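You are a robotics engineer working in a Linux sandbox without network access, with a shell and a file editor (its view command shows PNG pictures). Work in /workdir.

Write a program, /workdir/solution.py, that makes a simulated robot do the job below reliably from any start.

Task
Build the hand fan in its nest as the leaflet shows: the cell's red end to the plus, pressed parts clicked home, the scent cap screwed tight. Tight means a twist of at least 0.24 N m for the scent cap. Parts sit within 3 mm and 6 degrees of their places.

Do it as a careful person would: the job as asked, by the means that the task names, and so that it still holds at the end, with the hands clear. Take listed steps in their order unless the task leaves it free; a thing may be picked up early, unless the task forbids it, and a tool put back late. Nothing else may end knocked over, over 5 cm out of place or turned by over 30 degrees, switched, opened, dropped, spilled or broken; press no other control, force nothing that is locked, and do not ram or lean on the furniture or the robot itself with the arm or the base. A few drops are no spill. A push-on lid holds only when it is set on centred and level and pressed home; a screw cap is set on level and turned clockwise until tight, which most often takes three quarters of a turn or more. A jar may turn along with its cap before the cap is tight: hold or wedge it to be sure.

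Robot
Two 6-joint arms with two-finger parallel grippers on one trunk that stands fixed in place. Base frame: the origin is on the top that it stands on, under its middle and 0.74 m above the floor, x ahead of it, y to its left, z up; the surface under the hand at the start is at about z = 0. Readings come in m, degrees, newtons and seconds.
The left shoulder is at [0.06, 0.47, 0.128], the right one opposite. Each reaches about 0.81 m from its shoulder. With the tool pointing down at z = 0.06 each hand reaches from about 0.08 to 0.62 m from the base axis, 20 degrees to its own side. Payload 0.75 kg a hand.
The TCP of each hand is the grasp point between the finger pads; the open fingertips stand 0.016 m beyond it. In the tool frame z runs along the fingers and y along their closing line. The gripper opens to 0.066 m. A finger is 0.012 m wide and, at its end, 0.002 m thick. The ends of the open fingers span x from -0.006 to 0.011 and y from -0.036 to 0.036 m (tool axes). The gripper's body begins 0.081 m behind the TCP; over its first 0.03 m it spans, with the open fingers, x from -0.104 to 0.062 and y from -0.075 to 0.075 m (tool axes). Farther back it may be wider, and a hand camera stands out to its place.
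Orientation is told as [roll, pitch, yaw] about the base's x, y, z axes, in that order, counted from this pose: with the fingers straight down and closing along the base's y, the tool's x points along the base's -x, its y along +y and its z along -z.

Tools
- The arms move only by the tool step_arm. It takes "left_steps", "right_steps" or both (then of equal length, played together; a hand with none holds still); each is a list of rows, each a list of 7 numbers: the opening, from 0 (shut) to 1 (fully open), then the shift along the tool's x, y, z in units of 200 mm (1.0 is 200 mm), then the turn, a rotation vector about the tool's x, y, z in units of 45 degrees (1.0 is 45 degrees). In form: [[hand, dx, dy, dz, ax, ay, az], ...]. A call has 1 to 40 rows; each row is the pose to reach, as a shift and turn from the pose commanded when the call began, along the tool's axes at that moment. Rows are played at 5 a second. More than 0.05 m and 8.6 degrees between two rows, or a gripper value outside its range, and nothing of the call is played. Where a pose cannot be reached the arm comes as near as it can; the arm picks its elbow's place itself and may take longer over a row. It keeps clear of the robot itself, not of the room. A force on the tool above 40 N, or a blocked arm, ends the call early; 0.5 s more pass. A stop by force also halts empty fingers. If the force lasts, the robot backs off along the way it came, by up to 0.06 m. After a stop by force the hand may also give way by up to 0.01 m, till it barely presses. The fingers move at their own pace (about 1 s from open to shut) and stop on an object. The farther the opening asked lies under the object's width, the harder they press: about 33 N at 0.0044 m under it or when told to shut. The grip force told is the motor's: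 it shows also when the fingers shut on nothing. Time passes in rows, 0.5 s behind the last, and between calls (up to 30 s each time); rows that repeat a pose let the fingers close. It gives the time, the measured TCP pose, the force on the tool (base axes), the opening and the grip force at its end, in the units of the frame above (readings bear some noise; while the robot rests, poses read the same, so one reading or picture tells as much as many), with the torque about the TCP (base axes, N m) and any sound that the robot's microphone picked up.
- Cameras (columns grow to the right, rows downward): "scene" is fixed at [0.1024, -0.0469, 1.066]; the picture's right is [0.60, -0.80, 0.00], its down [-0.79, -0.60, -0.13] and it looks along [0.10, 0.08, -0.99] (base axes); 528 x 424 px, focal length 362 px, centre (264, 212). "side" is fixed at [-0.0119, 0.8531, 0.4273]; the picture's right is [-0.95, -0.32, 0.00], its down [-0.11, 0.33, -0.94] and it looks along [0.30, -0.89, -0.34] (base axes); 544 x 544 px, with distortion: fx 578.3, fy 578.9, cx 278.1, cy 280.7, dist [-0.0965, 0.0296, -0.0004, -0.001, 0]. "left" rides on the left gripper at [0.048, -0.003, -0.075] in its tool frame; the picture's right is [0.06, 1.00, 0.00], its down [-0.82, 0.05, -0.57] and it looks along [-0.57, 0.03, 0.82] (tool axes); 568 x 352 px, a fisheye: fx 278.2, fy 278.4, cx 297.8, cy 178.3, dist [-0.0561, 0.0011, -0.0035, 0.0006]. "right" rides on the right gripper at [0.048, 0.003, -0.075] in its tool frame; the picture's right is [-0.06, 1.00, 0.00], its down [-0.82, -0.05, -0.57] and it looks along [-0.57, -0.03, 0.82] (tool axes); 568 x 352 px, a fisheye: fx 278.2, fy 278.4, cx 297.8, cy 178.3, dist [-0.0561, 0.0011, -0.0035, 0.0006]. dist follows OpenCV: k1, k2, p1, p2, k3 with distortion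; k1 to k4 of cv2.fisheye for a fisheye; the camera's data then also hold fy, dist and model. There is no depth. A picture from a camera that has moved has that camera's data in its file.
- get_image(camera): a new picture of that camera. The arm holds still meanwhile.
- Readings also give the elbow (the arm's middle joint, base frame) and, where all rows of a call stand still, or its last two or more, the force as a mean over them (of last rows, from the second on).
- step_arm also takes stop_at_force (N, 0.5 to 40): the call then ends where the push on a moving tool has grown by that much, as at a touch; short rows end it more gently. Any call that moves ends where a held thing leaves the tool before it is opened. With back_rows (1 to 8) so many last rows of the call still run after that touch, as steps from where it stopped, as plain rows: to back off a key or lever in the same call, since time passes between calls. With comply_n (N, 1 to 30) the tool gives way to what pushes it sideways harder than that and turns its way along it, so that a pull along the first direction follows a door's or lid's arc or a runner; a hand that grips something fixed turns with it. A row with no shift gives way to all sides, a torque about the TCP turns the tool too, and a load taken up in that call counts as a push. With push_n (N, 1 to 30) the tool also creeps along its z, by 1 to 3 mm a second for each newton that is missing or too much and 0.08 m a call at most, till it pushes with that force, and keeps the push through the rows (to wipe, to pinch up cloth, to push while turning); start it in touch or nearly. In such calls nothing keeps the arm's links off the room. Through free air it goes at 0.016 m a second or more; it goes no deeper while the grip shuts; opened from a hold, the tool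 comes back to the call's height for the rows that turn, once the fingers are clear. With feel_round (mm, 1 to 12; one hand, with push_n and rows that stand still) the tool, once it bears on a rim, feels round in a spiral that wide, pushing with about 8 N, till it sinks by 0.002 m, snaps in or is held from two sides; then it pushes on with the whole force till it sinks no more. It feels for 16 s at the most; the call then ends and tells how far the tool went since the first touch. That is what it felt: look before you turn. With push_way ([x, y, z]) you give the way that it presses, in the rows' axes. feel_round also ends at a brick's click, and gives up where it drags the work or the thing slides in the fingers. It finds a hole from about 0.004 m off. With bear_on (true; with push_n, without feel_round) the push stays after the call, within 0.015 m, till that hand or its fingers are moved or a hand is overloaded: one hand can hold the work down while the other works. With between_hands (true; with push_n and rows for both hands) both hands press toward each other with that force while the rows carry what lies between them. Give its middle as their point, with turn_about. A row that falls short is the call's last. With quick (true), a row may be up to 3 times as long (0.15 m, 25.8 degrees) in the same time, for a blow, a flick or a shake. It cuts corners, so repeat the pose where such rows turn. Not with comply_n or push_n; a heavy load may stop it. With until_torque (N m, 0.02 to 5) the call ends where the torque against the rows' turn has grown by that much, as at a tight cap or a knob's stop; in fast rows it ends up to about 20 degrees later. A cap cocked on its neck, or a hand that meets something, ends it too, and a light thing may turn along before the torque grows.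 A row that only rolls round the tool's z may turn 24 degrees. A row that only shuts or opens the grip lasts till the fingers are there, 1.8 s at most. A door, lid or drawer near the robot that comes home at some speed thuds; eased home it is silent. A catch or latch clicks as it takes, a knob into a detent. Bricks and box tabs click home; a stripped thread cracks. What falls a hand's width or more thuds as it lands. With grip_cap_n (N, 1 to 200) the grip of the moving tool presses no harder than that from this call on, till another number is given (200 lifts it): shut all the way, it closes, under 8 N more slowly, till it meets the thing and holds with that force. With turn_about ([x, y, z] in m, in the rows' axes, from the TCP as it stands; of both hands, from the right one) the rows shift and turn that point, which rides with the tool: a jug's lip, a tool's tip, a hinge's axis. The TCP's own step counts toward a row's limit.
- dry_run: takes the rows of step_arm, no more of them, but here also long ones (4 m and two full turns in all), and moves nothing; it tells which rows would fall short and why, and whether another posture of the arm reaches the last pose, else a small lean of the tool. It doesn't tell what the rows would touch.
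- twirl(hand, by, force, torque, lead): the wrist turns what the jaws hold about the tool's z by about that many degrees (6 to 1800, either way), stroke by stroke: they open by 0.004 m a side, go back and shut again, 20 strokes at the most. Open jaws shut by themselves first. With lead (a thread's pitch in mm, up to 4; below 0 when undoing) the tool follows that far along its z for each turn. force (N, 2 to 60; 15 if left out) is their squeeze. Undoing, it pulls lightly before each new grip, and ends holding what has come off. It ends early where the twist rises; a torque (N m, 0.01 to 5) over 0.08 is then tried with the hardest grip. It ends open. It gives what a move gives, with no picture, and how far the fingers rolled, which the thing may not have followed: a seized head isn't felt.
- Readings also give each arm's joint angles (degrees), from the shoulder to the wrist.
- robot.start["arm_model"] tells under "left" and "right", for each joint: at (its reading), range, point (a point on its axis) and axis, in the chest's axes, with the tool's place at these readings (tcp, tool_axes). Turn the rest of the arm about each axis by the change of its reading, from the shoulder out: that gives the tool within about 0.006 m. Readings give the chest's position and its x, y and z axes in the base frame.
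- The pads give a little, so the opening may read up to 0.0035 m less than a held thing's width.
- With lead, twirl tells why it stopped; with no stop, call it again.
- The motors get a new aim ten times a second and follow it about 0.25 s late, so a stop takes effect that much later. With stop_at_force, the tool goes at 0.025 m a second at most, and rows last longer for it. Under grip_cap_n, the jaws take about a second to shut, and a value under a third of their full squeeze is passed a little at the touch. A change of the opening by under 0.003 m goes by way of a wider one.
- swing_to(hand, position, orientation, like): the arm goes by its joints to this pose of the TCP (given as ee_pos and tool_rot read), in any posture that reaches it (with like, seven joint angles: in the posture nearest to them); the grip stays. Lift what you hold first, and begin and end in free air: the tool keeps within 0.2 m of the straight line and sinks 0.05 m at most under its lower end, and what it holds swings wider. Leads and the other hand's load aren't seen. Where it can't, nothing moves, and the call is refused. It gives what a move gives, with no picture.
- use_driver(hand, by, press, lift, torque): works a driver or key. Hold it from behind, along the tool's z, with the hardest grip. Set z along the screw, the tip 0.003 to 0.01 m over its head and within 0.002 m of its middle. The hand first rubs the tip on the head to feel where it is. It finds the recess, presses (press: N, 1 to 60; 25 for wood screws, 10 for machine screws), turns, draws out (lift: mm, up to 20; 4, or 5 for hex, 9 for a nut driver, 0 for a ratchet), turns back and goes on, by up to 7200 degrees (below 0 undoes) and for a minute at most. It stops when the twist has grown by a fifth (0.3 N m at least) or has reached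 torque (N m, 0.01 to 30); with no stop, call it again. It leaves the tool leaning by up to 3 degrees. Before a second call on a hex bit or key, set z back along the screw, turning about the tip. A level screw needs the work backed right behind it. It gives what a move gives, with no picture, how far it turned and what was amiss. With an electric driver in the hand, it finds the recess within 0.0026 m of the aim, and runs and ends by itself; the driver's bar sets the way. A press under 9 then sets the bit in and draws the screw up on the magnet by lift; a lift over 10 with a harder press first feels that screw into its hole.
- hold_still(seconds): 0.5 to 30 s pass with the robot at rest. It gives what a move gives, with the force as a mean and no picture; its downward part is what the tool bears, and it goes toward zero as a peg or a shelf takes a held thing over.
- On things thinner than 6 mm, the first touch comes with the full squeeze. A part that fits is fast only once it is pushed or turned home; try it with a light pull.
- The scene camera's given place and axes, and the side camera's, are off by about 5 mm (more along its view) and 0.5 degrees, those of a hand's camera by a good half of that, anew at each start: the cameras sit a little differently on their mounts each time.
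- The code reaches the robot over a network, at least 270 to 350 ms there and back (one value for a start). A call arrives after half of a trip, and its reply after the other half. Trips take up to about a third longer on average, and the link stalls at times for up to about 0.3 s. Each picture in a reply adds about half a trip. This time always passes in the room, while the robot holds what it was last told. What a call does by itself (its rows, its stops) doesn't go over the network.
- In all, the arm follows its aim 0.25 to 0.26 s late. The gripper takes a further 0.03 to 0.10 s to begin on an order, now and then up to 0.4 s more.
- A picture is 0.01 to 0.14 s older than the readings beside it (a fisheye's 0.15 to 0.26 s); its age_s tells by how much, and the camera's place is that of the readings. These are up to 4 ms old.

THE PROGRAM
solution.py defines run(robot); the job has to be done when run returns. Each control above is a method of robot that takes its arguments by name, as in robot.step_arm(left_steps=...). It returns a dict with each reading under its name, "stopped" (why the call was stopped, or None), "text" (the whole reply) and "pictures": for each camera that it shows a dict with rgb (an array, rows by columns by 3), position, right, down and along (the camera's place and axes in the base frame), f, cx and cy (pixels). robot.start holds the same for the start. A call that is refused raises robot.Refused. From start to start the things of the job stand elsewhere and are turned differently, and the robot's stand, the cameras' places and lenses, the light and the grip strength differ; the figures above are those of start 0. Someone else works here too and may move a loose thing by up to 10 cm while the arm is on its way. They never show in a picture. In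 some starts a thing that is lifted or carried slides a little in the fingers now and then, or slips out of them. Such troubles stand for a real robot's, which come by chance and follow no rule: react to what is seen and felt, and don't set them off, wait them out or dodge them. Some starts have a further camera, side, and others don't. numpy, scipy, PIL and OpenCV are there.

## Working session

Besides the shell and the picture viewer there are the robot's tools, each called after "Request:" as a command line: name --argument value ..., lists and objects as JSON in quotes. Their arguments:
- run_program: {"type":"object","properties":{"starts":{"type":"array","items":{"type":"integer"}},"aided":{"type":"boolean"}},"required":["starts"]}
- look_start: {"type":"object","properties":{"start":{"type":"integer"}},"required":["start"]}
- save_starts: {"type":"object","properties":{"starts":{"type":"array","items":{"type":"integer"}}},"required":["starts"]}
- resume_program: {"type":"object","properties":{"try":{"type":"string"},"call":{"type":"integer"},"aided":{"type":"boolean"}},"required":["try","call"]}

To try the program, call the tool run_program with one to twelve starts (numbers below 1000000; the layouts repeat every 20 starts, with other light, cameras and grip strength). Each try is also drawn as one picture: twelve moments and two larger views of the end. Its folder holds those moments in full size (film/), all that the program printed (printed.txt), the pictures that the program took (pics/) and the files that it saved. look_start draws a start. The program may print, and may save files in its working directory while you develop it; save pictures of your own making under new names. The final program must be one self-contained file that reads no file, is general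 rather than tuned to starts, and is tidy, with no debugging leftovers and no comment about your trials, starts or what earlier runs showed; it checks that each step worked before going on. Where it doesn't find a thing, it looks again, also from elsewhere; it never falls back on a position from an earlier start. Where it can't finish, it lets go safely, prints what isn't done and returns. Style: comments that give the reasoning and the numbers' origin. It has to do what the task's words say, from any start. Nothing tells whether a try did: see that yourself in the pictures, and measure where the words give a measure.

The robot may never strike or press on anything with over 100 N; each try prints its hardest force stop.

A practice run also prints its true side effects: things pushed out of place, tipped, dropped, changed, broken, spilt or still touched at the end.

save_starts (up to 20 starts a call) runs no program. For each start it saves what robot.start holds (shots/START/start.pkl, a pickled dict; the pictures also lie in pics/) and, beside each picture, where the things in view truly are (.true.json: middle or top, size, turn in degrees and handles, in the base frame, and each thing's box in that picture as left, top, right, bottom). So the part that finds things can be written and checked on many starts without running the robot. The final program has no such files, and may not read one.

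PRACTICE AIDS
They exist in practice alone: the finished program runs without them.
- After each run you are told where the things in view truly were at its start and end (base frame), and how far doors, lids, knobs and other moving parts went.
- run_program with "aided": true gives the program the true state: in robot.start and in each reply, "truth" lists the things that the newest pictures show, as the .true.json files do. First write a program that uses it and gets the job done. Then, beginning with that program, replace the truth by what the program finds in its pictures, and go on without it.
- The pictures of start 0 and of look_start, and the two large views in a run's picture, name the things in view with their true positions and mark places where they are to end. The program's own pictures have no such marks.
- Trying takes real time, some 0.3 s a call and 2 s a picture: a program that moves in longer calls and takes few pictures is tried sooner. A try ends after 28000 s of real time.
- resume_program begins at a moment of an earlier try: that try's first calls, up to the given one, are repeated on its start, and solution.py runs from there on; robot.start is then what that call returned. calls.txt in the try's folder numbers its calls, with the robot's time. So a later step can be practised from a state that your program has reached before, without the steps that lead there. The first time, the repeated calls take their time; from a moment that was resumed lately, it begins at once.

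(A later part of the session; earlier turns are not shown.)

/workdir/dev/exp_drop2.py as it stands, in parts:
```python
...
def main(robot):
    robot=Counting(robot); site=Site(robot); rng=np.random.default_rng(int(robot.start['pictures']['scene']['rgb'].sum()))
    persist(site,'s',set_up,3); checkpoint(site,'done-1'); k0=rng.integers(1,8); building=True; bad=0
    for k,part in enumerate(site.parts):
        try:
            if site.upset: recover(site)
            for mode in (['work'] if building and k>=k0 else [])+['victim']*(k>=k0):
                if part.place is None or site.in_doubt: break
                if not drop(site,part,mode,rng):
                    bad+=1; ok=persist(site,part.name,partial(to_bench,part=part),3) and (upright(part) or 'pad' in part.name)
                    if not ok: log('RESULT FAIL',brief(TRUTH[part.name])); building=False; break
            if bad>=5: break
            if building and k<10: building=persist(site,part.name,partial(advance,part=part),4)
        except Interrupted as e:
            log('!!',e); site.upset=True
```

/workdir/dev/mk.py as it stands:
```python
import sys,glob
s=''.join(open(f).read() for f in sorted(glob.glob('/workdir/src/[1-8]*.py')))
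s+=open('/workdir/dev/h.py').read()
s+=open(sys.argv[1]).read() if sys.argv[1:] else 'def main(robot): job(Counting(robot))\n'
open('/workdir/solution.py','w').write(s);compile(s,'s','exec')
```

Request:
run_program --starts '[112,113,114,115,116,117,118,119]' --aided true

```text
start 112: the program ran to its end; ended at 124 s after 90 calls; force stops 0; side effects: none; picture: runs/055_start112/film.png
truly, at the start (base frame, m): front shell middle [0.268, 0.056, 0.017], turned -49.0 degrees; power key middle [0.323, -0.169, 0.006], turned -84.0 degrees; speed board middle [0.136, 0.215, 0.014], turned 147.0 degrees; scent pad middle [0.2, -0.14, 0.005], turned -158.0 degrees; motor middle [0.228, 0.197, 0.014], turned 114.0 degrees; five-blade impeller middle [0.373, 0.246, 0.008], turned -68.0 degrees; short cell middle [0.28, -0.129, 0.009], turned -81.0 degrees; handle cover middle [0.323, -0.248, 0.01], turned 87.0 degrees; speed wheel middle [0.245, -0.273, 0.006], turned 176.0 degrees; back grille middle [0.351, -0.332, 0.015], turned -102.0 degrees; scent cap middle [0.23, -0.324, 0.007], turned 164.0 degrees; short cell rest middle [0.27, -0.175, 0.004], turned 0.0 degrees; three-blade propeller middle [0.334, -0.469, 0.01], turned -70.0 degrees; hand fan leaflet middle [0.544, -0.046, 0.133], turned -90.0 degrees; speed knob middle [0.23, -0.5, 0.007], turned -90.0 degrees; battery lid middle [0.225, -0.585, 0.009], turned -88.0 degrees
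truly, at the end (base frame, m): front shell middle [0.268, 0.056, 0.017], turned -49.0 degrees; power key middle [0.323, -0.169, 0.006], turned -84.0 degrees; speed board middle [0.136, 0.215, 0.014], turned 147.0 degrees; scent pad middle [0.2, -0.14, 0.005], turned -158.0 degrees; motor middle [0.228, 0.197, 0.014], turned 114.0 degrees; five-blade impeller middle [0.373, 0.246, 0.008], turned -68.0 degrees; short cell middle [0.28, -0.129, 0.009], turned -81.0 degrees; handle cover middle [0.323, -0.248, 0.01], turned 87.0 degrees; speed wheel middle [0.245, -0.273, 0.006], turned 176.0 degrees; back grille middle [0.351, -0.332, 0.015], turned -102.0 degrees; scent cap middle [0.23, -0.324, 0.007], turned 164.0 degrees; speed knob middle [0.23, -0.5, 0.007], turned -90.0 degrees; three-blade propeller middle [0.334, -0.469, 0.01], turned -70.0 degrees; battery lid middle [0.225, -0.585, 0.009], turned -88.0 degrees; back guard middle [0.365, -0.645, 0.022], turned -90.0 degrees; long cell middle [0.245, -0.695, 0.013], turned -90.0 degrees
CRASH  try: main(robot)
         ~~~~^^^^^^^
  File "solution.py", line 2374, in main
    for mode in (['work'] if building and k>=k0 else [])+['victim']*(k>=k0):
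                                                         ~~~~~~~~~~^^~~~~~~
TypeError: can't multiply sequence by non-int of type 'numpy.bool'

start 113: the program ran to its end; ended at 131 s after 90 calls; force stops 0; side effects: none; picture: runs/055_start113/film.png
truly, at the start (base frame, m): front shell middle [0.34, 0.445, 0.017], turned -99.0 degrees; power key middle [0.433, -0.028, 0.006], turned -40.0 degrees; speed board middle [0.344, 0.295, 0.014], turned 111.0 degrees; scent pad middle [0.211, -0.083, 0.005], turned -122.0 degrees; motor middle [0.191, 0.221, 0.014], turned 98.0 degrees; five-blade impeller middle [0.421, 0.15, 0.008], turned 124.0 degrees; short cell middle [0.248, 0.016, 0.009], turned -131.0 degrees; handle cover middle [0.461, -0.115, 0.01], turned -111.0 degrees; speed wheel middle [0.272, -0.12, 0.006], turned -18.0 degrees; back grille middle [0.285, -0.311, 0.015], turned 42.0 degrees; scent cap middle [0.398, -0.266, 0.007], turned -73.0 degrees; short cell rest middle [0.37, -0.075, 0.004], turned 0.0 degrees; hand fan leaflet middle [0.639, 0.04, 0.133], turned -90.0 degrees; three-blade propeller middle [0.434, -0.369, 0.01], turned -70.0 degrees; speed knob middle [0.33, -0.4, 0.007], turned -90.0 degrees
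truly, at the end (base frame, m): front shell middle [0.34, 0.445, 0.017], turned -99.0 degrees; power key middle [0.433, -0.028, 0.006], turned -40.0 degrees; speed board middle [0.344, 0.295, 0.014], turned 111.0 degrees; scent pad middle [0.211, -0.083, 0.005], turned -122.0 degrees; motor middle [0.191, 0.221, 0.014], turned 98.0 degrees; five-blade impeller middle [0.421, 0.15, 0.008], turned 124.0 degrees; short cell middle [0.248, 0.016, 0.009], turned -131.0 degrees; handle cover middle [0.461, -0.115, 0.01], turned -111.0 degrees; speed wheel middle [0.272, -0.12, 0.006], turned -18.0 degrees; back grille middle [0.285, -0.311, 0.015], turned 42.0 degrees; scent cap middle [0.398, -0.266, 0.007], turned -73.0 degrees; battery lid middle [0.325, -0.485, 0.009], turned -88.0 degrees; speed knob middle [0.33, -0.4, 0.007], turned -90.0 degrees; long cell middle [0.305, -0.595, 0.013], turned -90.0 degrees; long cell middle [0.345, -0.595, 0.013], turned -90.0 degrees; long cell rest middle [0.325, -0.595, 0.004], turned -90.0 degrees
CRASH  try: main(robot)
         ~~~~^^^^^^^
  File "solution.py", line 2374, in main
    for mode in (['work'] if building and k>=k0 else [])+['victim']*(k>=k0):
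                                                         ~~~~~~~~~~^^~~~~~~
TypeError: can't multiply sequence by non-int of type 'numpy.bool'

start 114: the program ran to its end; ended at 133 s after 90 calls; force stops 0; side effects: none; picture: runs/055_start114/film.png
truly, at the start (base frame, m): front shell middle [0.444, 0.392, 0.017], turned 103.0 degrees; power key middle [0.266, -0.028, 0.006], turned 39.0 degrees; speed board middle [0.189, 0.206, 0.014], turned 161.0 degrees; scent pad middle [0.249, -0.148, 0.005], turned -61.0 degrees; motor middle [0.294, 0.113, 0.014], turned 84.0 degrees; five-blade impeller middle [0.306, 0.233, 0.008], turned -8.0 degrees; short cell middle [0.232, -0.238, 0.009], turned 54.0 degrees; handle cover middle [0.441, -0.217, 0.01], turned 151.0 degrees; speed wheel middle [0.352, -0.156, 0.006], turned -177.0 degrees; back grille middle [0.184, -0.064, 0.015], turned 57.0 degrees; scent cap middle [0.177, -0.149, 0.007], turned 19.0 degrees; short cell rest middle [0.32, -0.075, 0.004], turned 0.0 degrees; hand fan leaflet middle [0.583, 0.077, 0.133], turned -90.0 degrees; three-blade propeller middle [0.384, -0.369, 0.01], turned -70.0 degrees; speed knob middle [0.28, -0.4, 0.007], turned -90.0 degrees
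truly, at the end (base frame, m): front shell middle [0.444, 0.392, 0.017], turned 103.0 degrees; power key middle [0.266, -0.028, 0.006], turned 39.0 degrees; speed board middle [0.189, 0.206, 0.014], turned 161.0 degrees; scent pad middle [0.249, -0.148, 0.005], turned -61.0 degrees; motor middle [0.294, 0.113, 0.014], turned 84.0 degrees; five-blade impeller middle [0.306, 0.233, 0.008], turned -8.0 degrees; short cell middle [0.232, -0.238, 0.009], turned 54.0 degrees; handle cover middle [0.441, -0.217, 0.01], turned 151.0 degrees; speed wheel middle [0.352, -0.156, 0.006], turned -177.0 degrees; back grille middle [0.184, -0.064, 0.015], turned 57.0 degrees; scent cap middle [0.177, -0.149, 0.007], turned 19.0 degrees; battery lid middle [0.275, -0.485, 0.009], turned -88.0 degrees; speed knob middle [0.28, -0.4, 0.007], turned -90.0 degrees; long cell middle [0.255, -0.595, 0.013], turned -90.0 degrees; three-blade propeller middle [0.384, -0.369, 0.01], turned -70.0 degrees; long cell middle [0.295, -0.595, 0.013], turned -90.0 degrees
CRASH  try: main(robot)
         ~~~~^^^^^^^
  File "solution.py", line 2374, in main
    for mode in (['work'] if building and k>=k0 else [])+['victim']*(k>=k0):
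                                                         ~~~~~~~~~~^^~~~~~~
TypeError: can't multiply sequence by non-int of type 'numpy.bool'

start 115: the program ran to its end; ended at 134 s after 90 calls; force stops 0; side effects: none; picture: runs/055_start115/film.png
truly, at the start (base frame, m): front shell middle [0.32, 0.095, 0.017], turned -36.0 degrees; power key middle [0.27, 0.212, 0.006], turned -85.0 degrees; speed board middle [0.334, 0.229, 0.014], turned 168.0 degrees; scent pad middle [0.349, -0.328, 0.005], turned 137.0 degrees; motor middle [0.111, -0.044, 0.014], turned -64.0 degrees; five-blade impeller middle [0.108, 0.143, 0.008], turned 25.0 degrees; short cell middle [0.182, -0.169, 0.009], turned 162.0 degrees; handle cover middle [0.2, -0.324, 0.01], turned 127.0 degrees; speed wheel middle [0.409, -0.25, 0.006], turned -21.0 degrees; back grille middle [0.369, -0.168, 0.015], turned -145.0 degrees; scent cap middle [0.326, -0.269, 0.007], turned -151.0 degrees; hand fan leaflet middle [0.542, -0.041, 0.133], turned -91.0 degrees; short cell rest middle [0.27, -0.175, 0.004], turned 0.0 degrees; three-blade propeller middle [0.334, -0.469, 0.01], turned -70.0 degrees; speed knob middle [0.23, -0.5, 0.007], turned -90.0 degrees
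truly, at the end (base frame, m): front shell middle [0.32, 0.095, 0.017], turned -36.0 degrees; power key middle [0.27, 0.212, 0.006], turned -85.0 degrees; speed board middle [0.334, 0.229, 0.014], turned 168.0 degrees; scent pad middle [0.349, -0.328, 0.005], turned 137.0 degrees; motor middle [0.111, -0.044, 0.014], turned -64.0 degrees; five-blade impeller middle [0.108, 0.143, 0.008], turned 25.0 degrees; short cell middle [0.182, -0.169, 0.009], turned 162.0 degrees; handle cover middle [0.2, -0.324, 0.01], turned 127.0 degrees; speed wheel middle [0.409, -0.25, 0.006], turned -21.0 degrees; back grille middle [0.369, -0.168, 0.015], turned -145.0 degrees; scent cap middle [0.326, -0.269, 0.007], turned -151.0 degrees; speed knob middle [0.23, -0.5, 0.007], turned -90.0 degrees; three-blade propeller middle [0.334, -0.469, 0.01], turned -70.0 degrees; battery lid middle [0.225, -0.585, 0.009], turned -88.0 degrees; back guard middle [0.365, -0.645, 0.022], turned -90.0 degrees; long cell middle [0.245, -0.695, 0.013], turned -90.0 degrees
CRASH  try: main(robot)
         ~~~~^^^^^^^
  File "solution.py", line 2374, in main
    for mode in (['work'] if building and k>=k0 else [])+['victim']*(k>=k0):
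                                                         ~~~~~~~~~~^^~~~~~~
TypeError: can't multiply sequence by non-int of type 'numpy.bool'

start 116: the program ran to its end; ended at 130 s after 90 calls; force stops 0; side effects: none; picture: runs/055_start116/film.png
truly, at the start (base frame, m): front shell middle [0.331, 0.041, 0.017], turned -21.0 degrees; power key middle [0.304, -0.23, 0.006], turned 112.0 degrees; speed board middle [0.454, 0.165, 0.014], turned 165.0 degrees; scent pad middle [0.467, -0.311, 0.005], turned -22.0 degrees; motor middle [0.459, 0.048, 0.014], turned -146.0 degrees; five-blade impeller middle [0.494, 0.251, 0.008], turned -115.0 degrees; short cell middle [0.268, -0.347, 0.009], turned 22.0 degrees; handle cover middle [0.465, -0.22, 0.01], turned 1.0 degrees; speed wheel middle [0.345, -0.326, 0.006], turned 114.0 degrees; back grille middle [0.476, -0.393, 0.015], turned 178.0 degrees; scent cap middle [0.21, -0.143, 0.007], turned -158.0 degrees; short cell rest middle [0.37, -0.225, 0.004], turned 0.0 degrees; three-blade propeller middle [0.434, -0.519, 0.01], turned -70.0 degrees; speed knob middle [0.33, -0.55, 0.007], turned -90.0 degrees; battery lid middle [0.325, -0.635, 0.009], turned -88.0 degrees; hand fan leaflet middle [0.633, -0.099, 0.133], turned -89.0 degrees
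truly, at the end (base frame, m): front shell middle [0.331, 0.041, 0.017], turned -21.0 degrees; power key middle [0.304, -0.23, 0.006], turned 112.0 degrees; speed board middle [0.454, 0.165, 0.014], turned 165.0 degrees; scent pad middle [0.467, -0.311, 0.005], turned -22.0 degrees; motor middle [0.459, 0.048, 0.014], turned -146.0 degrees; five-blade impeller middle [0.494, 0.251, 0.008], turned -115.0 degrees; short cell middle [0.268, -0.347, 0.009], turned 22.0 degrees; handle cover middle [0.465, -0.22, 0.01], turned 1.0 degrees; speed wheel middle [0.345, -0.326, 0.006], turned 114.0 degrees; back grille middle [0.476, -0.393, 0.015], turned 178.0 degrees; scent cap middle [0.21, -0.143, 0.007], turned -158.0 degrees; speed knob middle [0.33, -0.55, 0.007], turned -90.0 degrees; three-blade propeller middle [0.434, -0.519, 0.01], turned -70.0 degrees; battery lid middle [0.325, -0.635, 0.009], turned -88.0 degrees; short cell rest middle [0.37, -0.225, 0.004], turned 0.0 degrees; long cell middle [0.305, -0.745, 0.013], turned -90.0 degrees
CRASH  try: main(robot)
         ~~~~^^^^^^^
  File "solution.py", line 2374, in main
    for mode in (['work'] if building and k>=k0 else [])+['victim']*(k>=k0):
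                                                         ~~~~~~~~~~^^~~~~~~
TypeError: can't multiply sequence by non-int of type 'numpy.bool'

start 117: the program ran to its end; ended at 130 s after 90 calls; force stops 0; side effects: none; picture: runs/055_start117/film.png
truly, at the start (base frame, m): front shell middle [0.308, 0.052, 0.017], turned -93.0 degrees; power key middle [0.261, 0.153, 0.006], turned -51.0 degrees; speed board middle [0.178, 0.093, 0.014], turned -43.0 degrees; scent pad middle [0.263, -0.377, 0.005], turned 125.0 degrees; motor middle [0.46, 0.172, 0.014], turned 29.0 degrees; five-blade impeller middle [0.318, 0.227, 0.008], turned 97.0 degrees; short cell middle [0.298, -0.247, 0.009], turned -123.0 degrees; handle cover middle [0.417, -0.156, 0.01], turned -79.0 degrees; speed wheel middle [0.199, -0.083, 0.006], turned 9.0 degrees; back grille middle [0.088, -0.189, 0.015], turned 7.0 degrees; scent cap middle [0.221, -0.249, 0.007], turned -30.0 degrees; short cell rest middle [0.32, -0.175, 0.004], turned 0.0 degrees; hand fan leaflet middle [0.589, -0.06, 0.133], turned -90.0 degrees; three-blade propeller middle [0.384, -0.469, 0.01], turned -70.0 degrees; speed knob middle [0.28, -0.5, 0.007], turned -90.0 degrees; battery lid middle [0.275, -0.585, 0.009], turned -88.0 degrees
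truly, at the end (base frame, m): front shell middle [0.308, 0.052, 0.017], turned -93.0 degrees; power key middle [0.261, 0.153, 0.006], turned -51.0 degrees; speed board middle [0.178, 0.093, 0.014], turned -43.0 degrees; scent pad middle [0.263, -0.377, 0.005], turned 125.0 degrees; motor middle [0.46, 0.172, 0.014], turned 29.0 degrees; five-blade impeller middle [0.318, 0.227, 0.008], turned 97.0 degrees; short cell middle [0.298, -0.247, 0.009], turned -123.0 degrees; handle cover middle [0.417, -0.156, 0.01], turned -79.0 degrees; speed wheel middle [0.199, -0.083, 0.006], turned 9.0 degrees; back grille middle [0.088, -0.189, 0.015], turned 7.0 degrees; scent cap middle [0.221, -0.249, 0.007], turned -30.0 degrees; speed knob middle [0.28, -0.5, 0.007], turned -90.0 degrees; three-blade propeller middle [0.384, -0.469, 0.01], turned -70.0 degrees; battery lid middle [0.275, -0.585, 0.009], turned -88.0 degrees; long cell middle [0.255, -0.695, 0.013], turned -90.0 degrees; long cell middle [0.295, -0.695, 0.013], turned -90.0 degrees
CRASH  try: main(robot)
         ~~~~^^^^^^^
  File "solution.py", line 2374, in main
    for mode in (['work'] if building and k>=k0 else [])+['victim']*(k>=k0):
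                                                         ~~~~~~~~~~^^~~~~~~
TypeError: can't multiply sequence by non-int of type 'numpy.bool'

start 118: the program ran to its end; ended at 134 s after 90 calls; force stops 0; side effects: none; picture: runs/055_start118/film.png
truly, at the start (base frame, m): front shell middle [0.293, -0.006, 0.017], turned -85.0 degrees; power key middle [0.409, -0.055, 0.006], turned -76.0 degrees; speed board middle [0.376, 0.072, 0.014], turned 107.0 degrees; scent pad middle [0.11, -0.331, 0.005], turned -26.0 degrees; motor middle [0.305, 0.087, 0.014], turned 91.0 degrees; five-blade impeller middle [0.136, 0.013, 0.008], turned -81.0 degrees; short cell middle [0.137, -0.122, 0.009], turned 90.0 degrees; handle cover middle [0.437, -0.408, 0.01], turned 89.0 degrees; speed wheel middle [0.181, -0.218, 0.006], turned -94.0 degrees; back grille middle [0.319, -0.366, 0.015], turned -6.0 degrees; scent cap middle [0.209, -0.447, 0.007], turned 70.0 degrees; short cell rest middle [0.27, -0.225, 0.004], turned 0.0 degrees; hand fan leaflet middle [0.536, -0.143, 0.133], turned -91.0 degrees; three-blade propeller middle [0.334, -0.519, 0.01], turned -70.0 degrees; speed knob middle [0.23, -0.55, 0.007], turned -90.0 degrees; battery lid middle [0.225, -0.635, 0.009], turned -88.0 degrees
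truly, at the end (base frame, m): front shell middle [0.293, -0.006, 0.017], turned -85.0 degrees; power key middle [0.409, -0.055, 0.006], turned -76.0 degrees; speed board middle [0.376, 0.072, 0.014], turned 107.0 degrees; scent pad middle [0.11, -0.331, 0.005], turned -26.0 degrees; motor middle [0.305, 0.087, 0.014], turned 91.0 degrees; five-blade impeller middle [0.136, 0.013, 0.008], turned -81.0 degrees; short cell middle [0.137, -0.122, 0.009], turned 90.0 degrees; handle cover middle [0.437, -0.408, 0.01], turned 89.0 degrees; speed wheel middle [0.181, -0.218, 0.006], turned -94.0 degrees; back grille middle [0.319, -0.366, 0.015], turned -6.0 degrees; scent cap middle [0.209, -0.447, 0.007], turned 70.0 degrees; three-blade propeller middle [0.334, -0.519, 0.01], turned -70.0 degrees; speed knob middle [0.23, -0.55, 0.007], turned -90.0 degrees; battery lid middle [0.225, -0.635, 0.009], turned -88.0 degrees; short cell rest middle [0.27, -0.225, 0.004], turned 0.0 degrees; back guard middle [0.365, -0.695, 0.022], turned -90.0 degrees
CRASH  try: main(robot)
         ~~~~^^^^^^^
  File "solution.py", line 2374, in main
    for mode in (['work'] if building and k>=k0 else [])+['victim']*(k>=k0):
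                                                         ~~~~~~~~~~^^~~~~~~
TypeError: can't multiply sequence by non-int of type 'numpy.bool'

start 119: the program ran to its end; ended at 130 s after 90 calls; force stops 0; side effects: none; picture: runs/055_start119/film.png
truly, at the start (base frame, m): front shell middle [0.227, 0.171, 0.017], turned -60.0 degrees; power key middle [0.384, 0.361, 0.006], turned -100.0 degrees; speed board middle [0.245, 0.371, 0.014], turned -101.0 degrees; scent pad middle [0.218, -0.011, 0.005], turned 130.0 degrees; motor middle [0.08, 0.186, 0.014], turned 94.0 degrees; five-blade impeller middle [0.486, 0.358, 0.008], turned 88.0 degrees; short cell middle [0.145, -0.258, 0.009], turned -47.0 degrees; handle cover middle [0.37, -0.022, 0.01], turned -61.0 degrees; speed wheel middle [0.213, -0.138, 0.006], turned 82.0 degrees; back grille middle [0.123, 0.014, 0.015], turned 157.0 degrees; scent cap middle [0.123, -0.134, 0.007], turned -2.0 degrees; short cell rest middle [0.27, -0.025, 0.004], turned 0.0 degrees; hand fan leaflet middle [0.542, 0.091, 0.133], turned -91.0 degrees; three-blade propeller middle [0.334, -0.319, 0.01], turned -70.0 degrees; speed knob middle [0.23, -0.35, 0.007], turned -90.0 degrees
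truly, at the end (base frame, m): front shell middle [0.227, 0.171, 0.017], turned -60.0 degrees; power key middle [0.384, 0.361, 0.006], turned -100.0 degrees; speed board middle [0.245, 0.371, 0.014], turned -101.0 degrees; scent pad middle [0.218, -0.011, 0.005], turned 130.0 degrees; motor middle [0.08, 0.186, 0.014], turned 94.0 degrees; five-blade impeller middle [0.486, 0.358, 0.008], turned 88.0 degrees; short cell middle [0.145, -0.258, 0.009], turned -47.0 degrees; handle cover middle [0.37, -0.022, 0.01], turned -61.0 degrees; speed wheel middle [0.213, -0.138, 0.006], turned 82.0 degrees; back grille middle [0.123, 0.014, 0.015], turned 157.0 degrees; scent cap middle [0.123, -0.134, 0.007], turned -2.0 degrees; battery lid middle [0.225, -0.435, 0.009], turned -88.0 degrees; speed knob middle [0.23, -0.35, 0.007], turned -90.0 degrees; long cell middle [0.245, -0.545, 0.013], turned -90.0 degrees; long cell middle [0.205, -0.545, 0.013], turned -90.0 degrees; long cell rest middle [0.225, -0.545, 0.004], turned -90.0 degrees
CRASH  try: main(robot)
         ~~~~^^^^^^^
  File "solution.py", line 2374, in main
    for mode in (['work'] if building and k>=k0 else [])+['victim']*(k>=k0):
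                                                         ~~~~~~~~~~^^~~~~~~
TypeError: can't multiply sequence by non-int of type 'numpy.bool'
```

```bash
cd /workdir; sed -i "s/k0=rng.integers(1,8)/k0=int(rng.integers(1,8))/" dev/exp_drop2.py; python3 dev/mk.py dev/exp_drop2.py
```

```text
(no output)
```

Request:
run_program --starts '[112,113,114,115,116,117,118,119]' --aided true

```text
start 112: the program ran to its end; ended at 846 s after 599 calls; force stops 0; side effects: none; picture: runs/056_start112/film.png
truly, at the start (base frame, m): front shell middle [0.268, 0.056, 0.017], turned -49.0 degrees; power key middle [0.323, -0.169, 0.006], turned -84.0 degrees; speed board middle [0.136, 0.215, 0.014], turned 147.0 degrees; scent pad middle [0.2, -0.14, 0.005], turned -158.0 degrees; motor middle [0.228, 0.197, 0.014], turned 114.0 degrees; five-blade impeller middle [0.373, 0.246, 0.008], turned -68.0 degrees; short cell middle [0.28, -0.129, 0.009], turned -81.0 degrees; handle cover middle [0.323, -0.248, 0.01], turned 87.0 degrees; speed wheel middle [0.245, -0.273, 0.006], turned 176.0 degrees; back grille middle [0.351, -0.332, 0.015], turned -102.0 degrees; scent cap middle [0.23, -0.324, 0.007], turned 164.0 degrees; short cell rest middle [0.27, -0.175, 0.004], turned 0.0 degrees; three-blade propeller middle [0.334, -0.469, 0.01], turned -70.0 degrees; hand fan leaflet middle [0.544, -0.046, 0.133], turned -90.0 degrees; speed knob middle [0.23, -0.5, 0.007], turned -90.0 degrees; battery lid middle [0.225, -0.585, 0.009], turned -88.0 degrees
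truly, at the end (base frame, m): front shell middle [0.298, -0.06, 0.027], turned -90.0 degrees; power key middle [0.295, -0.06, 0.028], turned -124.0 degrees; speed board middle [0.294, -0.059, 0.049], turned -91.0 degrees; scent pad middle [0.212, -0.308, 0.005], turned -151.0 degrees; motor middle [0.35, -0.06, 0.03], turned 114.0 degrees; five-blade impeller middle [0.35, -0.059, 0.042], turned -94.0 degrees; short cell middle [0.244, -0.06, 0.037], turned -90.0 degrees; handle cover middle [0.261, -0.06, 0.045], turned -90.0 degrees; speed wheel middle [0.294, -0.135, 0.006], turned 133.0 degrees; back grille middle [0.252, -0.337, 0.021], turned -104.0 degrees; scent cap middle [0.23, -0.324, 0.007], turned 164.0 degrees; short cell rest middle [0.27, -0.175, 0.004], turned 0.0 degrees; speed knob middle [0.23, -0.5, 0.007], turned -90.0 degrees; three-blade propeller middle [0.334, -0.469, 0.01], turned -70.0 degrees; battery lid middle [0.225, -0.585, 0.009], turned -88.0 degrees; hand fan leaflet middle [0.544, -0.046, 0.133], turned -90.0 degrees

start 113: the program ran to its end; ended at 770 s after 472 calls; force stops 0; side effects: none; picture: runs/056_start113/film.png
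truly, at the start (base frame, m): front shell middle [0.34, 0.445, 0.017], turned -99.0 degrees; power key middle [0.433, -0.028, 0.006], turned -40.0 degrees; speed board middle [0.344, 0.295, 0.014], turned 111.0 degrees; scent pad middle [0.211, -0.083, 0.005], turned -122.0 degrees; motor middle [0.191, 0.221, 0.014], turned 98.0 degrees; five-blade impeller middle [0.421, 0.15, 0.008], turned 124.0 degrees; short cell middle [0.248, 0.016, 0.009], turned -131.0 degrees; handle cover middle [0.461, -0.115, 0.01], turned -111.0 degrees; speed wheel middle [0.272, -0.12, 0.006], turned -18.0 degrees; back grille middle [0.285, -0.311, 0.015], turned 42.0 degrees; scent cap middle [0.398, -0.266, 0.007], turned -73.0 degrees; short cell rest middle [0.37, -0.075, 0.004], turned 0.0 degrees; hand fan leaflet middle [0.639, 0.04, 0.133], turned -90.0 degrees; three-blade propeller middle [0.434, -0.369, 0.01], turned -70.0 degrees; speed knob middle [0.33, -0.4, 0.007], turned -90.0 degrees
truly, at the end (base frame, m): front shell middle [0.398, 0.04, 0.027], turned -90.0 degrees; power key middle [0.395, 0.04, 0.028], turned 14.0 degrees; speed board middle [0.344, 0.295, 0.014], turned 111.0 degrees; scent pad middle [0.211, -0.083, 0.005], turned -122.0 degrees; motor middle [0.451, 0.04, 0.03], turned 157.0 degrees; five-blade impeller middle [0.451, 0.04, 0.042], turned 49.0 degrees; short cell middle [0.248, 0.016, 0.009], turned -131.0 degrees; handle cover middle [0.461, -0.115, 0.01], turned -111.0 degrees; speed wheel middle [0.272, -0.12, 0.006], turned -18.0 degrees; back grille middle [0.285, -0.311, 0.015], turned 42.0 degrees; scent cap middle [0.398, -0.266, 0.007], turned -73.0 degrees; short cell rest middle [0.37, -0.075, 0.004], turned 0.0 degrees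; battery lid middle [0.325, -0.485, 0.009], turned -88.0 degrees; speed knob middle [0.33, -0.4, 0.007], turned -90.0 degrees; hand fan leaflet middle [0.639, 0.04, 0.133], turned -90.0 degrees; long cell middle [0.305, -0.595, 0.013], turned -90.0 degrees
power key: stopped in row 1 (left hand): the held thing left the tool; the commanded pose is now the measured one
power key: the hand does not get to it
power key: the hand does not get to it

start 114: the program ran to its end; ended at 934 s after 626 calls; force stops 0; side effects: none; picture: runs/056_start114/film.png
truly, at the start (base frame, m): front shell middle [0.444, 0.392, 0.017], turned 103.0 degrees; power key middle [0.266, -0.028, 0.006], turned 39.0 degrees; speed board middle [0.189, 0.206, 0.014], turned 161.0 degrees; scent pad middle [0.249, -0.148, 0.005], turned -61.0 degrees; motor middle [0.294, 0.113, 0.014], turned 84.0 degrees; five-blade impeller middle [0.306, 0.233, 0.008], turned -8.0 degrees; short cell middle [0.232, -0.238, 0.009], turned 54.0 degrees; handle cover middle [0.441, -0.217, 0.01], turned 151.0 degrees; speed wheel middle [0.352, -0.156, 0.006], turned -177.0 degrees; back grille middle [0.184, -0.064, 0.015], turned 57.0 degrees; scent cap middle [0.177, -0.149, 0.007], turned 19.0 degrees; short cell rest middle [0.32, -0.075, 0.004], turned 0.0 degrees; hand fan leaflet middle [0.583, 0.077, 0.133], turned -90.0 degrees; three-blade propeller middle [0.384, -0.369, 0.01], turned -70.0 degrees; speed knob middle [0.28, -0.4, 0.007], turned -90.0 degrees
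truly, at the end (base frame, m): front shell middle [0.347, 0.04, 0.027], turned -90.0 degrees; power key middle [0.344, 0.04, 0.028], turned 122.0 degrees; speed board middle [0.344, 0.04, 0.049], turned -90.0 degrees; scent pad middle [0.258, -0.128, 0.005], turned -57.0 degrees; motor middle [0.4, 0.04, 0.03], turned 47.0 degrees; five-blade impeller middle [0.4, 0.039, 0.042], turned -23.0 degrees; short cell middle [0.294, 0.04, 0.037], turned -91.0 degrees; handle cover middle [0.318, 0.116, 0.01], turned 89.0 degrees; speed wheel middle [0.269, -0.151, 0.006], turned -179.0 degrees; back grille middle [0.183, -0.064, 0.015], turned 57.0 degrees; scent cap middle [0.135, -0.007, 0.007], turned 81.0 degrees; battery lid middle [0.275, -0.485, 0.009], turned -88.0 degrees; speed knob middle [0.28, -0.4, 0.007], turned -90.0 degrees; long cell middle [0.255, -0.595, 0.013], turned -90.0 degrees; three-blade propeller middle [0.384, -0.369, 0.01], turned -70.0 degrees; long cell middle [0.295, -0.595, 0.013], turned -90.0 degrees

start 115: the program ran to its end; ended at 1707 s after 894 calls; force stops 0; side effects: none; picture: runs/056_start115/film.png
truly, at the start (base frame, m): front shell middle [0.32, 0.095, 0.017], turned -36.0 degrees; power key middle [0.27, 0.212, 0.006], turned -85.0 degrees; speed board middle [0.334, 0.229, 0.014], turned 168.0 degrees; scent pad middle [0.349, -0.328, 0.005], turned 137.0 degrees; motor middle [0.111, -0.044, 0.014], turned -64.0 degrees; five-blade impeller middle [0.108, 0.143, 0.008], turned 25.0 degrees; short cell middle [0.182, -0.169, 0.009], turned 162.0 degrees; handle cover middle [0.2, -0.324, 0.01], turned 127.0 degrees; speed wheel middle [0.409, -0.25, 0.006], turned -21.0 degrees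; back grille middle [0.369, -0.168, 0.015], turned -145.0 degrees; scent cap middle [0.326, -0.269, 0.007], turned -151.0 degrees; hand fan leaflet middle [0.542, -0.041, 0.133], turned -91.0 degrees; short cell rest middle [0.27, -0.175, 0.004], turned 0.0 degrees; three-blade propeller middle [0.334, -0.469, 0.01], turned -70.0 degrees; speed knob middle [0.23, -0.5, 0.007], turned -90.0 degrees
truly, at the end (base frame, m): front shell middle [0.297, -0.06, 0.027], turned -90.0 degrees; power key middle [0.294, -0.06, 0.028], turned -147.0 degrees; speed board middle [0.325, -0.226, 0.008], turned -180.0 degrees; scent pad middle [0.349, -0.328, 0.005], turned 137.0 degrees; motor middle [0.35, -0.06, 0.03], turned -25.0 degrees; five-blade impeller middle [0.349, -0.061, 0.042], turned -54.0 degrees; short cell middle [0.182, -0.169, 0.009], turned 162.0 degrees; handle cover middle [0.2, -0.324, 0.01], turned 127.0 degrees; speed wheel middle [0.409, -0.25, 0.006], turned -21.0 degrees; back grille middle [0.369, -0.168, 0.015], turned -145.0 degrees; scent cap middle [0.326, -0.269, 0.007], turned -151.0 degrees; speed knob middle [0.23, -0.5, 0.007], turned -90.0 degrees; three-blade propeller middle [0.334, -0.469, 0.01], turned -70.0 degrees; battery lid middle [0.225, -0.585, 0.009], turned -88.0 degrees; back guard middle [0.365, -0.645, 0.022], turned -90.0 degrees; long cell middle [0.245, -0.695, 0.013], turned -90.0 degrees
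speed board: the hand does not get to it
speed board: the hand does not get to it
speed board: not seen
speed board: not seen
speed board: not seen

start 116: the program ran to its end; ended at 961 s after 649 calls; force stops 0; side effects: none; picture: runs/056_start116/film.png
truly, at the start (base frame, m): front shell middle [0.331, 0.041, 0.017], turned -21.0 degrees; power key middle [0.304, -0.23, 0.006], turned 112.0 degrees; speed board middle [0.454, 0.165, 0.014], turned 165.0 degrees; scent pad middle [0.467, -0.311, 0.005], turned -22.0 degrees; motor middle [0.459, 0.048, 0.014], turned -146.0 degrees; five-blade impeller middle [0.494, 0.251, 0.008], turned -115.0 degrees; short cell middle [0.268, -0.347, 0.009], turned 22.0 degrees; handle cover middle [0.465, -0.22, 0.01], turned 1.0 degrees; speed wheel middle [0.345, -0.326, 0.006], turned 114.0 degrees; back grille middle [0.476, -0.393, 0.015], turned 178.0 degrees; scent cap middle [0.21, -0.143, 0.007], turned -158.0 degrees; short cell rest middle [0.37, -0.225, 0.004], turned 0.0 degrees; three-blade propeller middle [0.434, -0.519, 0.01], turned -70.0 degrees; speed knob middle [0.33, -0.55, 0.007], turned -90.0 degrees; battery lid middle [0.325, -0.635, 0.009], turned -88.0 degrees; hand fan leaflet middle [0.633, -0.099, 0.133], turned -89.0 degrees
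truly, at the end (base frame, m): front shell middle [0.397, -0.11, 0.027], turned -90.0 degrees; power key middle [0.393, -0.109, 0.028], turned 81.0 degrees; speed board middle [0.393, -0.109, 0.049], turned -92.0 degrees; scent pad middle [0.467, -0.311, 0.005], turned -22.0 degrees; motor middle [0.449, -0.11, 0.03], turned 174.0 degrees; five-blade impeller middle [0.449, -0.109, 0.042], turned -166.0 degrees; short cell middle [0.343, -0.11, 0.038], turned -91.0 degrees; handle cover middle [0.387, -0.241, 0.011], turned -55.0 degrees; speed wheel middle [0.481, -0.284, 0.006], turned 120.0 degrees; back grille middle [0.467, -0.307, 0.02], turned 176.0 degrees; scent cap middle [0.21, -0.143, 0.007], turned -158.0 degrees; short cell rest middle [0.37, -0.225, 0.004], turned 0.0 degrees; three-blade propeller middle [0.434, -0.519, 0.01], turned -70.0 degrees; hand fan leaflet middle [0.633, -0.099, 0.133], turned -89.0 degrees; speed knob middle [0.33, -0.55, 0.007], turned -90.0 degrees; battery lid middle [0.325, -0.635, 0.009], turned -88.0 degrees

start 117: the program ran to its end; ended at 1050 s after 584 calls; force stops 0; side effects: none; picture: runs/056_start117/film.png
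truly, at the start (base frame, m): front shell middle [0.308, 0.052, 0.017], turned -93.0 degrees; power key middle [0.261, 0.153, 0.006], turned -51.0 degrees; speed board middle [0.178, 0.093, 0.014], turned -43.0 degrees; scent pad middle [0.263, -0.377, 0.005], turned 125.0 degrees; motor middle [0.46, 0.172, 0.014], turned 29.0 degrees; five-blade impeller middle [0.318, 0.227, 0.008], turned 97.0 degrees; short cell middle [0.298, -0.247, 0.009], turned -123.0 degrees; handle cover middle [0.417, -0.156, 0.01], turned -79.0 degrees; speed wheel middle [0.199, -0.083, 0.006], turned 9.0 degrees; back grille middle [0.088, -0.189, 0.015], turned 7.0 degrees; scent cap middle [0.221, -0.249, 0.007], turned -30.0 degrees; short cell rest middle [0.32, -0.175, 0.004], turned 0.0 degrees; hand fan leaflet middle [0.589, -0.06, 0.133], turned -90.0 degrees; three-blade propeller middle [0.384, -0.469, 0.01], turned -70.0 degrees; speed knob middle [0.28, -0.5, 0.007], turned -90.0 degrees; battery lid middle [0.275, -0.585, 0.009], turned -88.0 degrees
truly, at the end (base frame, m): front shell middle [0.347, -0.06, 0.027], turned -90.0 degrees; power key middle [0.344, -0.06, 0.028], turned -125.0 degrees; speed board middle [0.345, -0.136, 0.008], turned 85.0 degrees; scent pad middle [0.263, -0.377, 0.005], turned 125.0 degrees; motor middle [0.4, -0.061, 0.03], turned -74.0 degrees; five-blade impeller middle [0.399, -0.061, 0.042], turned -82.0 degrees; short cell middle [0.298, -0.247, 0.009], turned -123.0 degrees; handle cover middle [0.417, -0.156, 0.01], turned -79.0 degrees; speed wheel middle [0.199, -0.083, 0.006], turned 9.0 degrees; back grille middle [0.088, -0.189, 0.015], turned 7.0 degrees; scent cap middle [0.221, -0.249, 0.007], turned -30.0 degrees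; speed knob middle [0.28, -0.5, 0.007], turned -90.0 degrees; battery lid middle [0.275, -0.585, 0.009], turned -88.0 degrees; three-blade propeller middle [0.384, -0.469, 0.01], turned -70.0 degrees; long cell middle [0.255, -0.695, 0.013], turned -90.0 degrees; long cell middle [0.295, -0.695, 0.013], turned -90.0 degrees
speed board: not seen
speed board: not seen
speed board: not seen

start 118: the program ran to its end; ended at 777 s after 504 calls; force stops 2, the hardest at 44 N; side effects: none; picture: runs/056_start118/film.png
truly, at the start (base frame, m): front shell middle [0.293, -0.006, 0.017], turned -85.0 degrees; power key middle [0.409, -0.055, 0.006], turned -76.0 degrees; speed board middle [0.376, 0.072, 0.014], turned 107.0 degrees; scent pad middle [0.11, -0.331, 0.005], turned -26.0 degrees; motor middle [0.305, 0.087, 0.014], turned 91.0 degrees; five-blade impeller middle [0.136, 0.013, 0.008], turned -81.0 degrees; short cell middle [0.137, -0.122, 0.009], turned 90.0 degrees; handle cover middle [0.437, -0.408, 0.01], turned 89.0 degrees; speed wheel middle [0.181, -0.218, 0.006], turned -94.0 degrees; back grille middle [0.319, -0.366, 0.015], turned -6.0 degrees; scent cap middle [0.209, -0.447, 0.007], turned 70.0 degrees; short cell rest middle [0.27, -0.225, 0.004], turned 0.0 degrees; hand fan leaflet middle [0.536, -0.143, 0.133], turned -91.0 degrees; three-blade propeller middle [0.334, -0.519, 0.01], turned -70.0 degrees; speed knob middle [0.23, -0.55, 0.007], turned -90.0 degrees; battery lid middle [0.225, -0.635, 0.009], turned -88.0 degrees
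truly, at the end (base frame, m): front shell middle [0.144, -0.309, 0.017], turned -80.0 degrees; power key middle [0.409, -0.055, 0.006], turned -76.0 degrees; speed board middle [0.376, 0.072, 0.014], turned 107.0 degrees; scent pad middle [0.11, -0.331, 0.005], turned -26.0 degrees; motor middle [0.214, -0.299, 0.028], turned 56.0 degrees; five-blade impeller middle [0.211, -0.298, 0.04], turned -104.0 degrees; short cell middle [0.137, -0.122, 0.009], turned 90.0 degrees; handle cover middle [0.437, -0.408, 0.01], turned 89.0 degrees; speed wheel middle [0.181, -0.218, 0.006], turned -94.0 degrees; back grille middle [0.319, -0.366, 0.015], turned -6.0 degrees; scent cap middle [0.209, -0.447, 0.007], turned 70.0 degrees; short cell rest middle [0.27, -0.225, 0.004], turned 0.0 degrees; three-blade propeller middle [0.334, -0.519, 0.01], turned -70.0 degrees; speed knob middle [0.23, -0.55, 0.007], turned -90.0 degrees; battery lid middle [0.225, -0.635, 0.009], turned -88.0 degrees; hand fan leaflet middle [0.536, -0.143, 0.133], turned -91.0 degrees
motor: it is no longer where it was
five-blade impeller: it is not home
five-blade impeller: stopped in row 2 (right hand): the force on the tool passed its limit at 44 N (the readings are from after the stop); the commanded pose is now the measured one
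five-blade impeller: it is no longer where it was
five-blade impeller: stopped in row 4 (right hand): the force on the tool passed its limit at 42 N (the readings are from after the stop); the commanded pose is now the measured one

start 119: the program ran to its end; ended at 1602 s after 941 calls; force stops 0; side effects: none; picture: runs/056_start119/film.png
truly, at the start (base frame, m): front shell middle [0.227, 0.171, 0.017], turned -60.0 degrees; power key middle [0.384, 0.361, 0.006], turned -100.0 degrees; speed board middle [0.245, 0.371, 0.014], turned -101.0 degrees; scent pad middle [0.218, -0.011, 0.005], turned 130.0 degrees; motor middle [0.08, 0.186, 0.014], turned 94.0 degrees; five-blade impeller middle [0.486, 0.358, 0.008], turned 88.0 degrees; short cell middle [0.145, -0.258, 0.009], turned -47.0 degrees; handle cover middle [0.37, -0.022, 0.01], turned -61.0 degrees; speed wheel middle [0.213, -0.138, 0.006], turned 82.0 degrees; back grille middle [0.123, 0.014, 0.015], turned 157.0 degrees; scent cap middle [0.123, -0.134, 0.007], turned -2.0 degrees; short cell rest middle [0.27, -0.025, 0.004], turned 0.0 degrees; hand fan leaflet middle [0.542, 0.091, 0.133], turned -91.0 degrees; three-blade propeller middle [0.334, -0.319, 0.01], turned -70.0 degrees; speed knob middle [0.23, -0.35, 0.007], turned -90.0 degrees
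truly, at the end (base frame, m): front shell middle [0.298, 0.09, 0.027], turned -90.0 degrees; power key middle [0.224, 0.345, 0.007], turned -180.0 degrees; speed board middle [0.228, 0.368, 0.019], turned -101.0 degrees; scent pad middle [0.217, -0.009, 0.005], turned 131.0 degrees; motor middle [0.351, 0.09, 0.03], turned 144.0 degrees; five-blade impeller middle [0.273, 0.379, 0.008], turned -113.0 degrees; short cell middle [0.073, -0.112, 0.009], turned -30.0 degrees; handle cover middle [0.227, -0.037, 0.011], turned -57.0 degrees; speed wheel middle [0.213, -0.138, 0.006], turned 82.0 degrees; back grille middle [0.123, 0.014, 0.015], turned 157.0 degrees; scent cap middle [0.126, -0.134, 0.007], turned -9.0 degrees; battery lid middle [0.225, -0.435, 0.009], turned -88.0 degrees; speed knob middle [0.23, -0.35, 0.007], turned -90.0 degrees; long cell middle [0.245, -0.545, 0.013], turned -90.0 degrees; long cell middle [0.205, -0.545, 0.013], turned -90.0 degrees; long cell rest middle [0.225, -0.545, 0.004], turned -90.0 degrees
motor: the hand does not get to it
motor: the hand does not get to it
motor: it is no longer where it was
```

```bash
cd /workdir; for d in runs/056_*; do echo "== $d"; grep -h "^DROP.*BAD\|^RESULT\|closer\|^## stray\|^!!\|Traceback\|Error" $d/notes.txt | sed "s/\[' *[a-z ]*\[[^]]*\][^]]*'\] None//" | cut -c1-165; done
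```

```text
== runs/056_start112
DROP speed wheel on work from [ 295. -109.   72.] moved [ -1. -26.] z 6.0 tilt 180 BAD []
RESULT  wheel [ 294 -135    6] y133 t180 BAD [ 290.15 -135.85    0.  ]
RESULT FAIL  wheel [ 294 -135    6] y133 t180
DROP back grille on scent cap from [ 234. -344.   50.] moved [18.  7.] z 21.0 tilt 13 BAD [('speed wheel', 180)]
RESULT grille [ 252 -337   21] y-104 t13 BAD [ 248.49 -336.54    0.  ]
RESULT FAIL grille [ 252 -337   21] y-104 t13
!! it has been moved
== runs/056_start113
!! power key stopped in row 1 (left hand): the held thing left the tool; the commanded pose is now the measured one ['er key [394  40  29] y14 t3'] 
  closer [395.51  40.16  32.02] sup 0.83 [396.52  39.79  27.99] tilt 6 ['er key [394  40  28] y14 t0']
!! power key the hand does not get to it ['er key [395  40  28] y13 t0'] 
  closer [396.97  37.59  24.41] sup 0.80 [397.29  40.26  27.58] tilt 4 ['er key [394  40  28] y13 t0']
!! power key the hand does not get to it ['er key [395  40  28] y14 t0'] 
== runs/056_start114
DROP handle cover on work from [306.  74.  61.] moved [12. 42.] z 10.0 tilt 180 BAD []
RESULT  cover [318 116  10] y89 t180 BAD [306.72 122.33   0.  ]
RESULT FAIL  cover [318 116  10] y89 t180
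RESULT  wheel [ 269 -151    6] y-179 t0 OK [ 262.89 -147.96    0.  ]
DROP scent cap on back grille from [162. -13.  50.] moved [-27.   6.] z 7.0 tilt 180 BAD [('handle cover', 180)]
RESULT nt cap [135  -7   7] y81 t180 BAD [128.06   1.47   0.  ]
RESULT FAIL nt cap [135  -7   7] y81 t180
== runs/056_start115
DROP speed board on work from [ 292. -103.   51.] moved [-3.  6.] z 24.0 tilt 0 BAD []
  closer [ 291.86 -102.71   64.05] sup 0.69 [286.19 -99.85  22.76] tilt 0 [' board [289 -97  24] y-53 t0']
## stray speed board right lean 10 12.7
!! speed board the hand does not get to it [' board [289 -97  24] y-53 t0'] 
  closer [ 285.32 -100.84   25.19] sup 0.69 [286.41 -99.85  22.54] tilt 0 [' board [289 -97  24] y-53 t0']
## stray speed board right lean 0 12.7
!! speed board the hand does not get to it [' board [289 -97  24] y-53 t0'] 
  closer [286.36 -99.99  23.19] sup 0.70 [ 286.16 -100.     22.67] tilt 1 [' board [289 -97  24] y-53 t0']
## stray speed board right lean 20 12.7
RESULT  board [ 265 -236   14] y-179 t0 OK [ 260. -240.    0.]
DROP speed board on scent cap from [ 314. -260.   50.] moved [11. 34.] z 8.0 tilt 116 BAD []
  closer [ 314.25 -259.44   63.05] sup 0.30 [ 351.61 -199.57   25.95] tilt 68 [' board [ 325 -226    8] y-180 t116']
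  closer [ 320.   -240.     13.05] sup 0.34 [ 348.32 -187.72    9.64] tilt 66 [' board [ 325 -226    8] y-180 t116']
  closer [ 262.5  -177.5    13.05] sup 0.27 [ 302.13 -124.14   81.66] tilt 72 [' board [ 325 -226    8] y-180 t116']
!! speed board not seen [' board [ 325 -226    8] y-180 t116'] 
  closer [ 314.25 -259.44   63.05] sup 0.29 [ 351.94 -199.04   24.91] tilt 68 [' board [ 325 -226    8] y-180 t116']
  closer [ 317.5  -237.5    13.05] sup 0.34 [ 351.14 -186.7     5.28] tilt 68 [' board [ 325 -226    8] y-180 t116']
!! speed board not seen [' board [ 325 -226    8] y-180 t116'] 
  closer [ 314.25 -259.44   63.05] sup 0.29 [ 353.34 -198.15   23.24] tilt 67 [' board [ 325 -226    8] y-180 t116']
  closer [ 320.   -237.5    13.05] sup 0.34 [ 350.5  -190.51   11.77] tilt 67 [' board [ 325 -226    8] y-180 t116']
  closer [ 262.5  -177.5    13.05] sup 0.29 [ 298.18 -120.49   63.65] tilt 72 [' board [ 325 -226    8] y-180 t116']
!! speed board not seen [' board [ 325 -226    8] y-180 t116'] 
RESULT FAIL  board [ 325 -226    8] y-180 t116
== runs/056_start116
DROP handle cover on work from [ 365. -134.   66.] moved [  22. -107.] z 11.0 tilt 7 BAD []
RESULT  cover [ 387 -241   11] y-55 t7 BAD [ 387.39 -241.47    0.  ]
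RESULT FAIL  cover [ 387 -241   11] y-55 t7
DROP back grille on scent pad from [ 458. -292.   50.] moved [  9. -15.] z 20.0 tilt 11 BAD [('handle cover', 7)]
RESULT grille [ 467 -307   20] y176 t11 BAD [ 468.8  -307.41    0.  ]
RESULT FAIL grille [ 467 -307   20] y176 t11
!! it is no longer where it was
== runs/056_start117
DROP speed board on work from [349. -87.  51.] moved [ -4. -49.] z 8.0 tilt 116 BAD []
  closer [348.72 -86.65  64.05] sup 0.35 [338.6  -66.68  34.66] tilt 82 [' board [ 345 -136    8] y85 t116']
  closer [ 347.5  -125.     13.05] sup 0.35 [389.44 -74.16  34.01] tilt 85 [' board [ 345 -136    8] y85 t116']
!! speed board not seen [' board [ 345 -136    8] y85 t116'] 
  closer [348.72 -86.65  64.05] sup 0.34 [341.64 -66.17  33.79] tilt 81 [' board [ 345 -136    8] y85 t116']
  closer [ 350.   -127.5    13.05] sup 0.35 [389.42 -73.98  33.28] tilt 87 [' board [ 345 -136    8] y85 t116']
!! speed board not seen [' board [ 345 -136    8] y85 t116'] 
  closer [348.72 -86.65  64.05] sup 0.35 [338.25 -66.71  35.26] tilt 82 [' board [ 345 -136    8] y85 t116']
  closer [ 347.5  -125.     13.05] sup 0.39 [389.3  -74.13  33.75] tilt 86 [' board [ 345 -136    8] y85 t116']
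!! speed board not seen [' board [ 345 -136    8] y85 t116'] 
RESULT FAIL  board [ 345 -136    8] y85 t116
== runs/056_start118
!! motor it is no longer where it was ['motor [285  25  14] y105 t0'] 
!! five-blade impeller it is not home ['peller [ 349 -109   43] y-114 t0'] 
  closer [ 339.34 -113.85   45.43] sup 0.73 [ 338.23 -112.14   45.47] tilt 1 ['peller [ 349 -109   43] y-114 t0']
!! five-blade impeller stopped in row 2 (right hand): the force on the tool passed its limit at 44 N (the readings are from after the stop); the commanded pose is no
!! five-blade impeller it is no longer where it was ['peller [ 179 -301   33] y-103 t0'] 
  closer [ 170.  -300.     7.8] sup 0.71 [ 166.21 -302.92   32.93] tilt 0 ['peller [ 179 -301   33] y-103 t0']
!! five-blade impeller stopped in row 4 (right hand): the force on the tool passed its limit at 42 N (the readings are from after the stop); the commanded pose is no
== runs/056_start119
DROP motor on work from [349. 116.  55.] moved [ -2. -42.] z 35.0 tilt 75 BAD []
  closer [349.32 116.33  68.3 ] sup 0.71 [346.41  75.14  34.76] tilt 72 ['motor [347  74  35] y109 t75']
## stray motor left lean 10 24
!! motor the hand does not get to it ['motor [348  75  35] y110 t75'] 
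  closer [348.24  76.79  36.94] sup 0.60 [347.75  76.75  34.7 ] tilt 73 ['motor [348  75  35] y110 t75']
  closer [ 375.  -422.5   13.3] sup 0.47 [ 382.93 -450.01    8.9 ] tilt 60 ['motor [348  75  35] y110 t75']
  closer [ 377.5 -592.5   13.3] sup 0.32 [ 371.08 -564.15   29.25] tilt 28 ['motor [348  75  35] y110 t75']
## stray motor left lean 10 24
!! motor the hand does not get to it ['motor [347  74  35] y110 t75'] 
  closer [349.65  78.11  36.76] sup 0.63 [346.83  76.26  33.41] tilt 71 ['motor [347  75  35] y111 t75']
  closer [ 375.  -420.    13.3] sup 0.43 [ 356.69 -454.42    6.18] tilt 89 ['motor [347  75  35] y111 t75']
  closer [ 377.5 -585.    13.3] sup 0.44 [ 361.81 -536.4    13.58] tilt 72 ['motor [347  75  35] y111 t75']
## stray motor left lean 30 24
RESULT motor [265 298  14] y156 t0 OK [260. 300.   0.]
!! motor it is no longer where it was ['motor [237 267  14] y143 t0'] 
DROP five-blade impeller on work from [349. 123.  54.] moved [-12.  19.] z 24.0 tilt 53 BAD []
  closer [349.32 123.07  62.3 ] sup 0.65 [336.75 143.86  27.82] tilt 53 ['peller [337 142  24] y-158 t53']
## stray five-blade impeller left lean 10 23.4
RESULT peller [143 299   8] y-108 t0 OK [140. 300.   0.]
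DROP five-blade impeller on speed board from [259. 373.  50.] moved [16.  8.] z 9.0 tilt 5 BAD []
  closer [258.87 372.66  57.8 ] sup 0.75 [268.89 380.58   9.1 ] tilt 4 ['peller [275 381   9] y-113 t5']
RESULT peller [275 381   9] y-113 t5 BAD [268.89 380.58   0.  ]
RESULT FAIL peller [275 381   9] y-113 t5
DROP speed board on power key from [208. 378.  50.] moved [ 20. -10.] z 19.0 tilt 25 BAD [('power key', 90)]
RESULT  board [228 368  19] y-101 t25 BAD [222.45 360.54   0.  ]
RESULT FAIL  board [228 368  19] y-101 t25
DROP handle cover on scent pad from [213. -17.  50.] moved [ 14. -20.] z 11.0 tilt 7 BAD [('power key', 90), ('speed board', 25)]
RESULT  cover [227 -37  11] y-57 t7 BAD [226.24 -36.43   0.  ]
RESULT FAIL  cover [227 -37  11] y-57 t7
```

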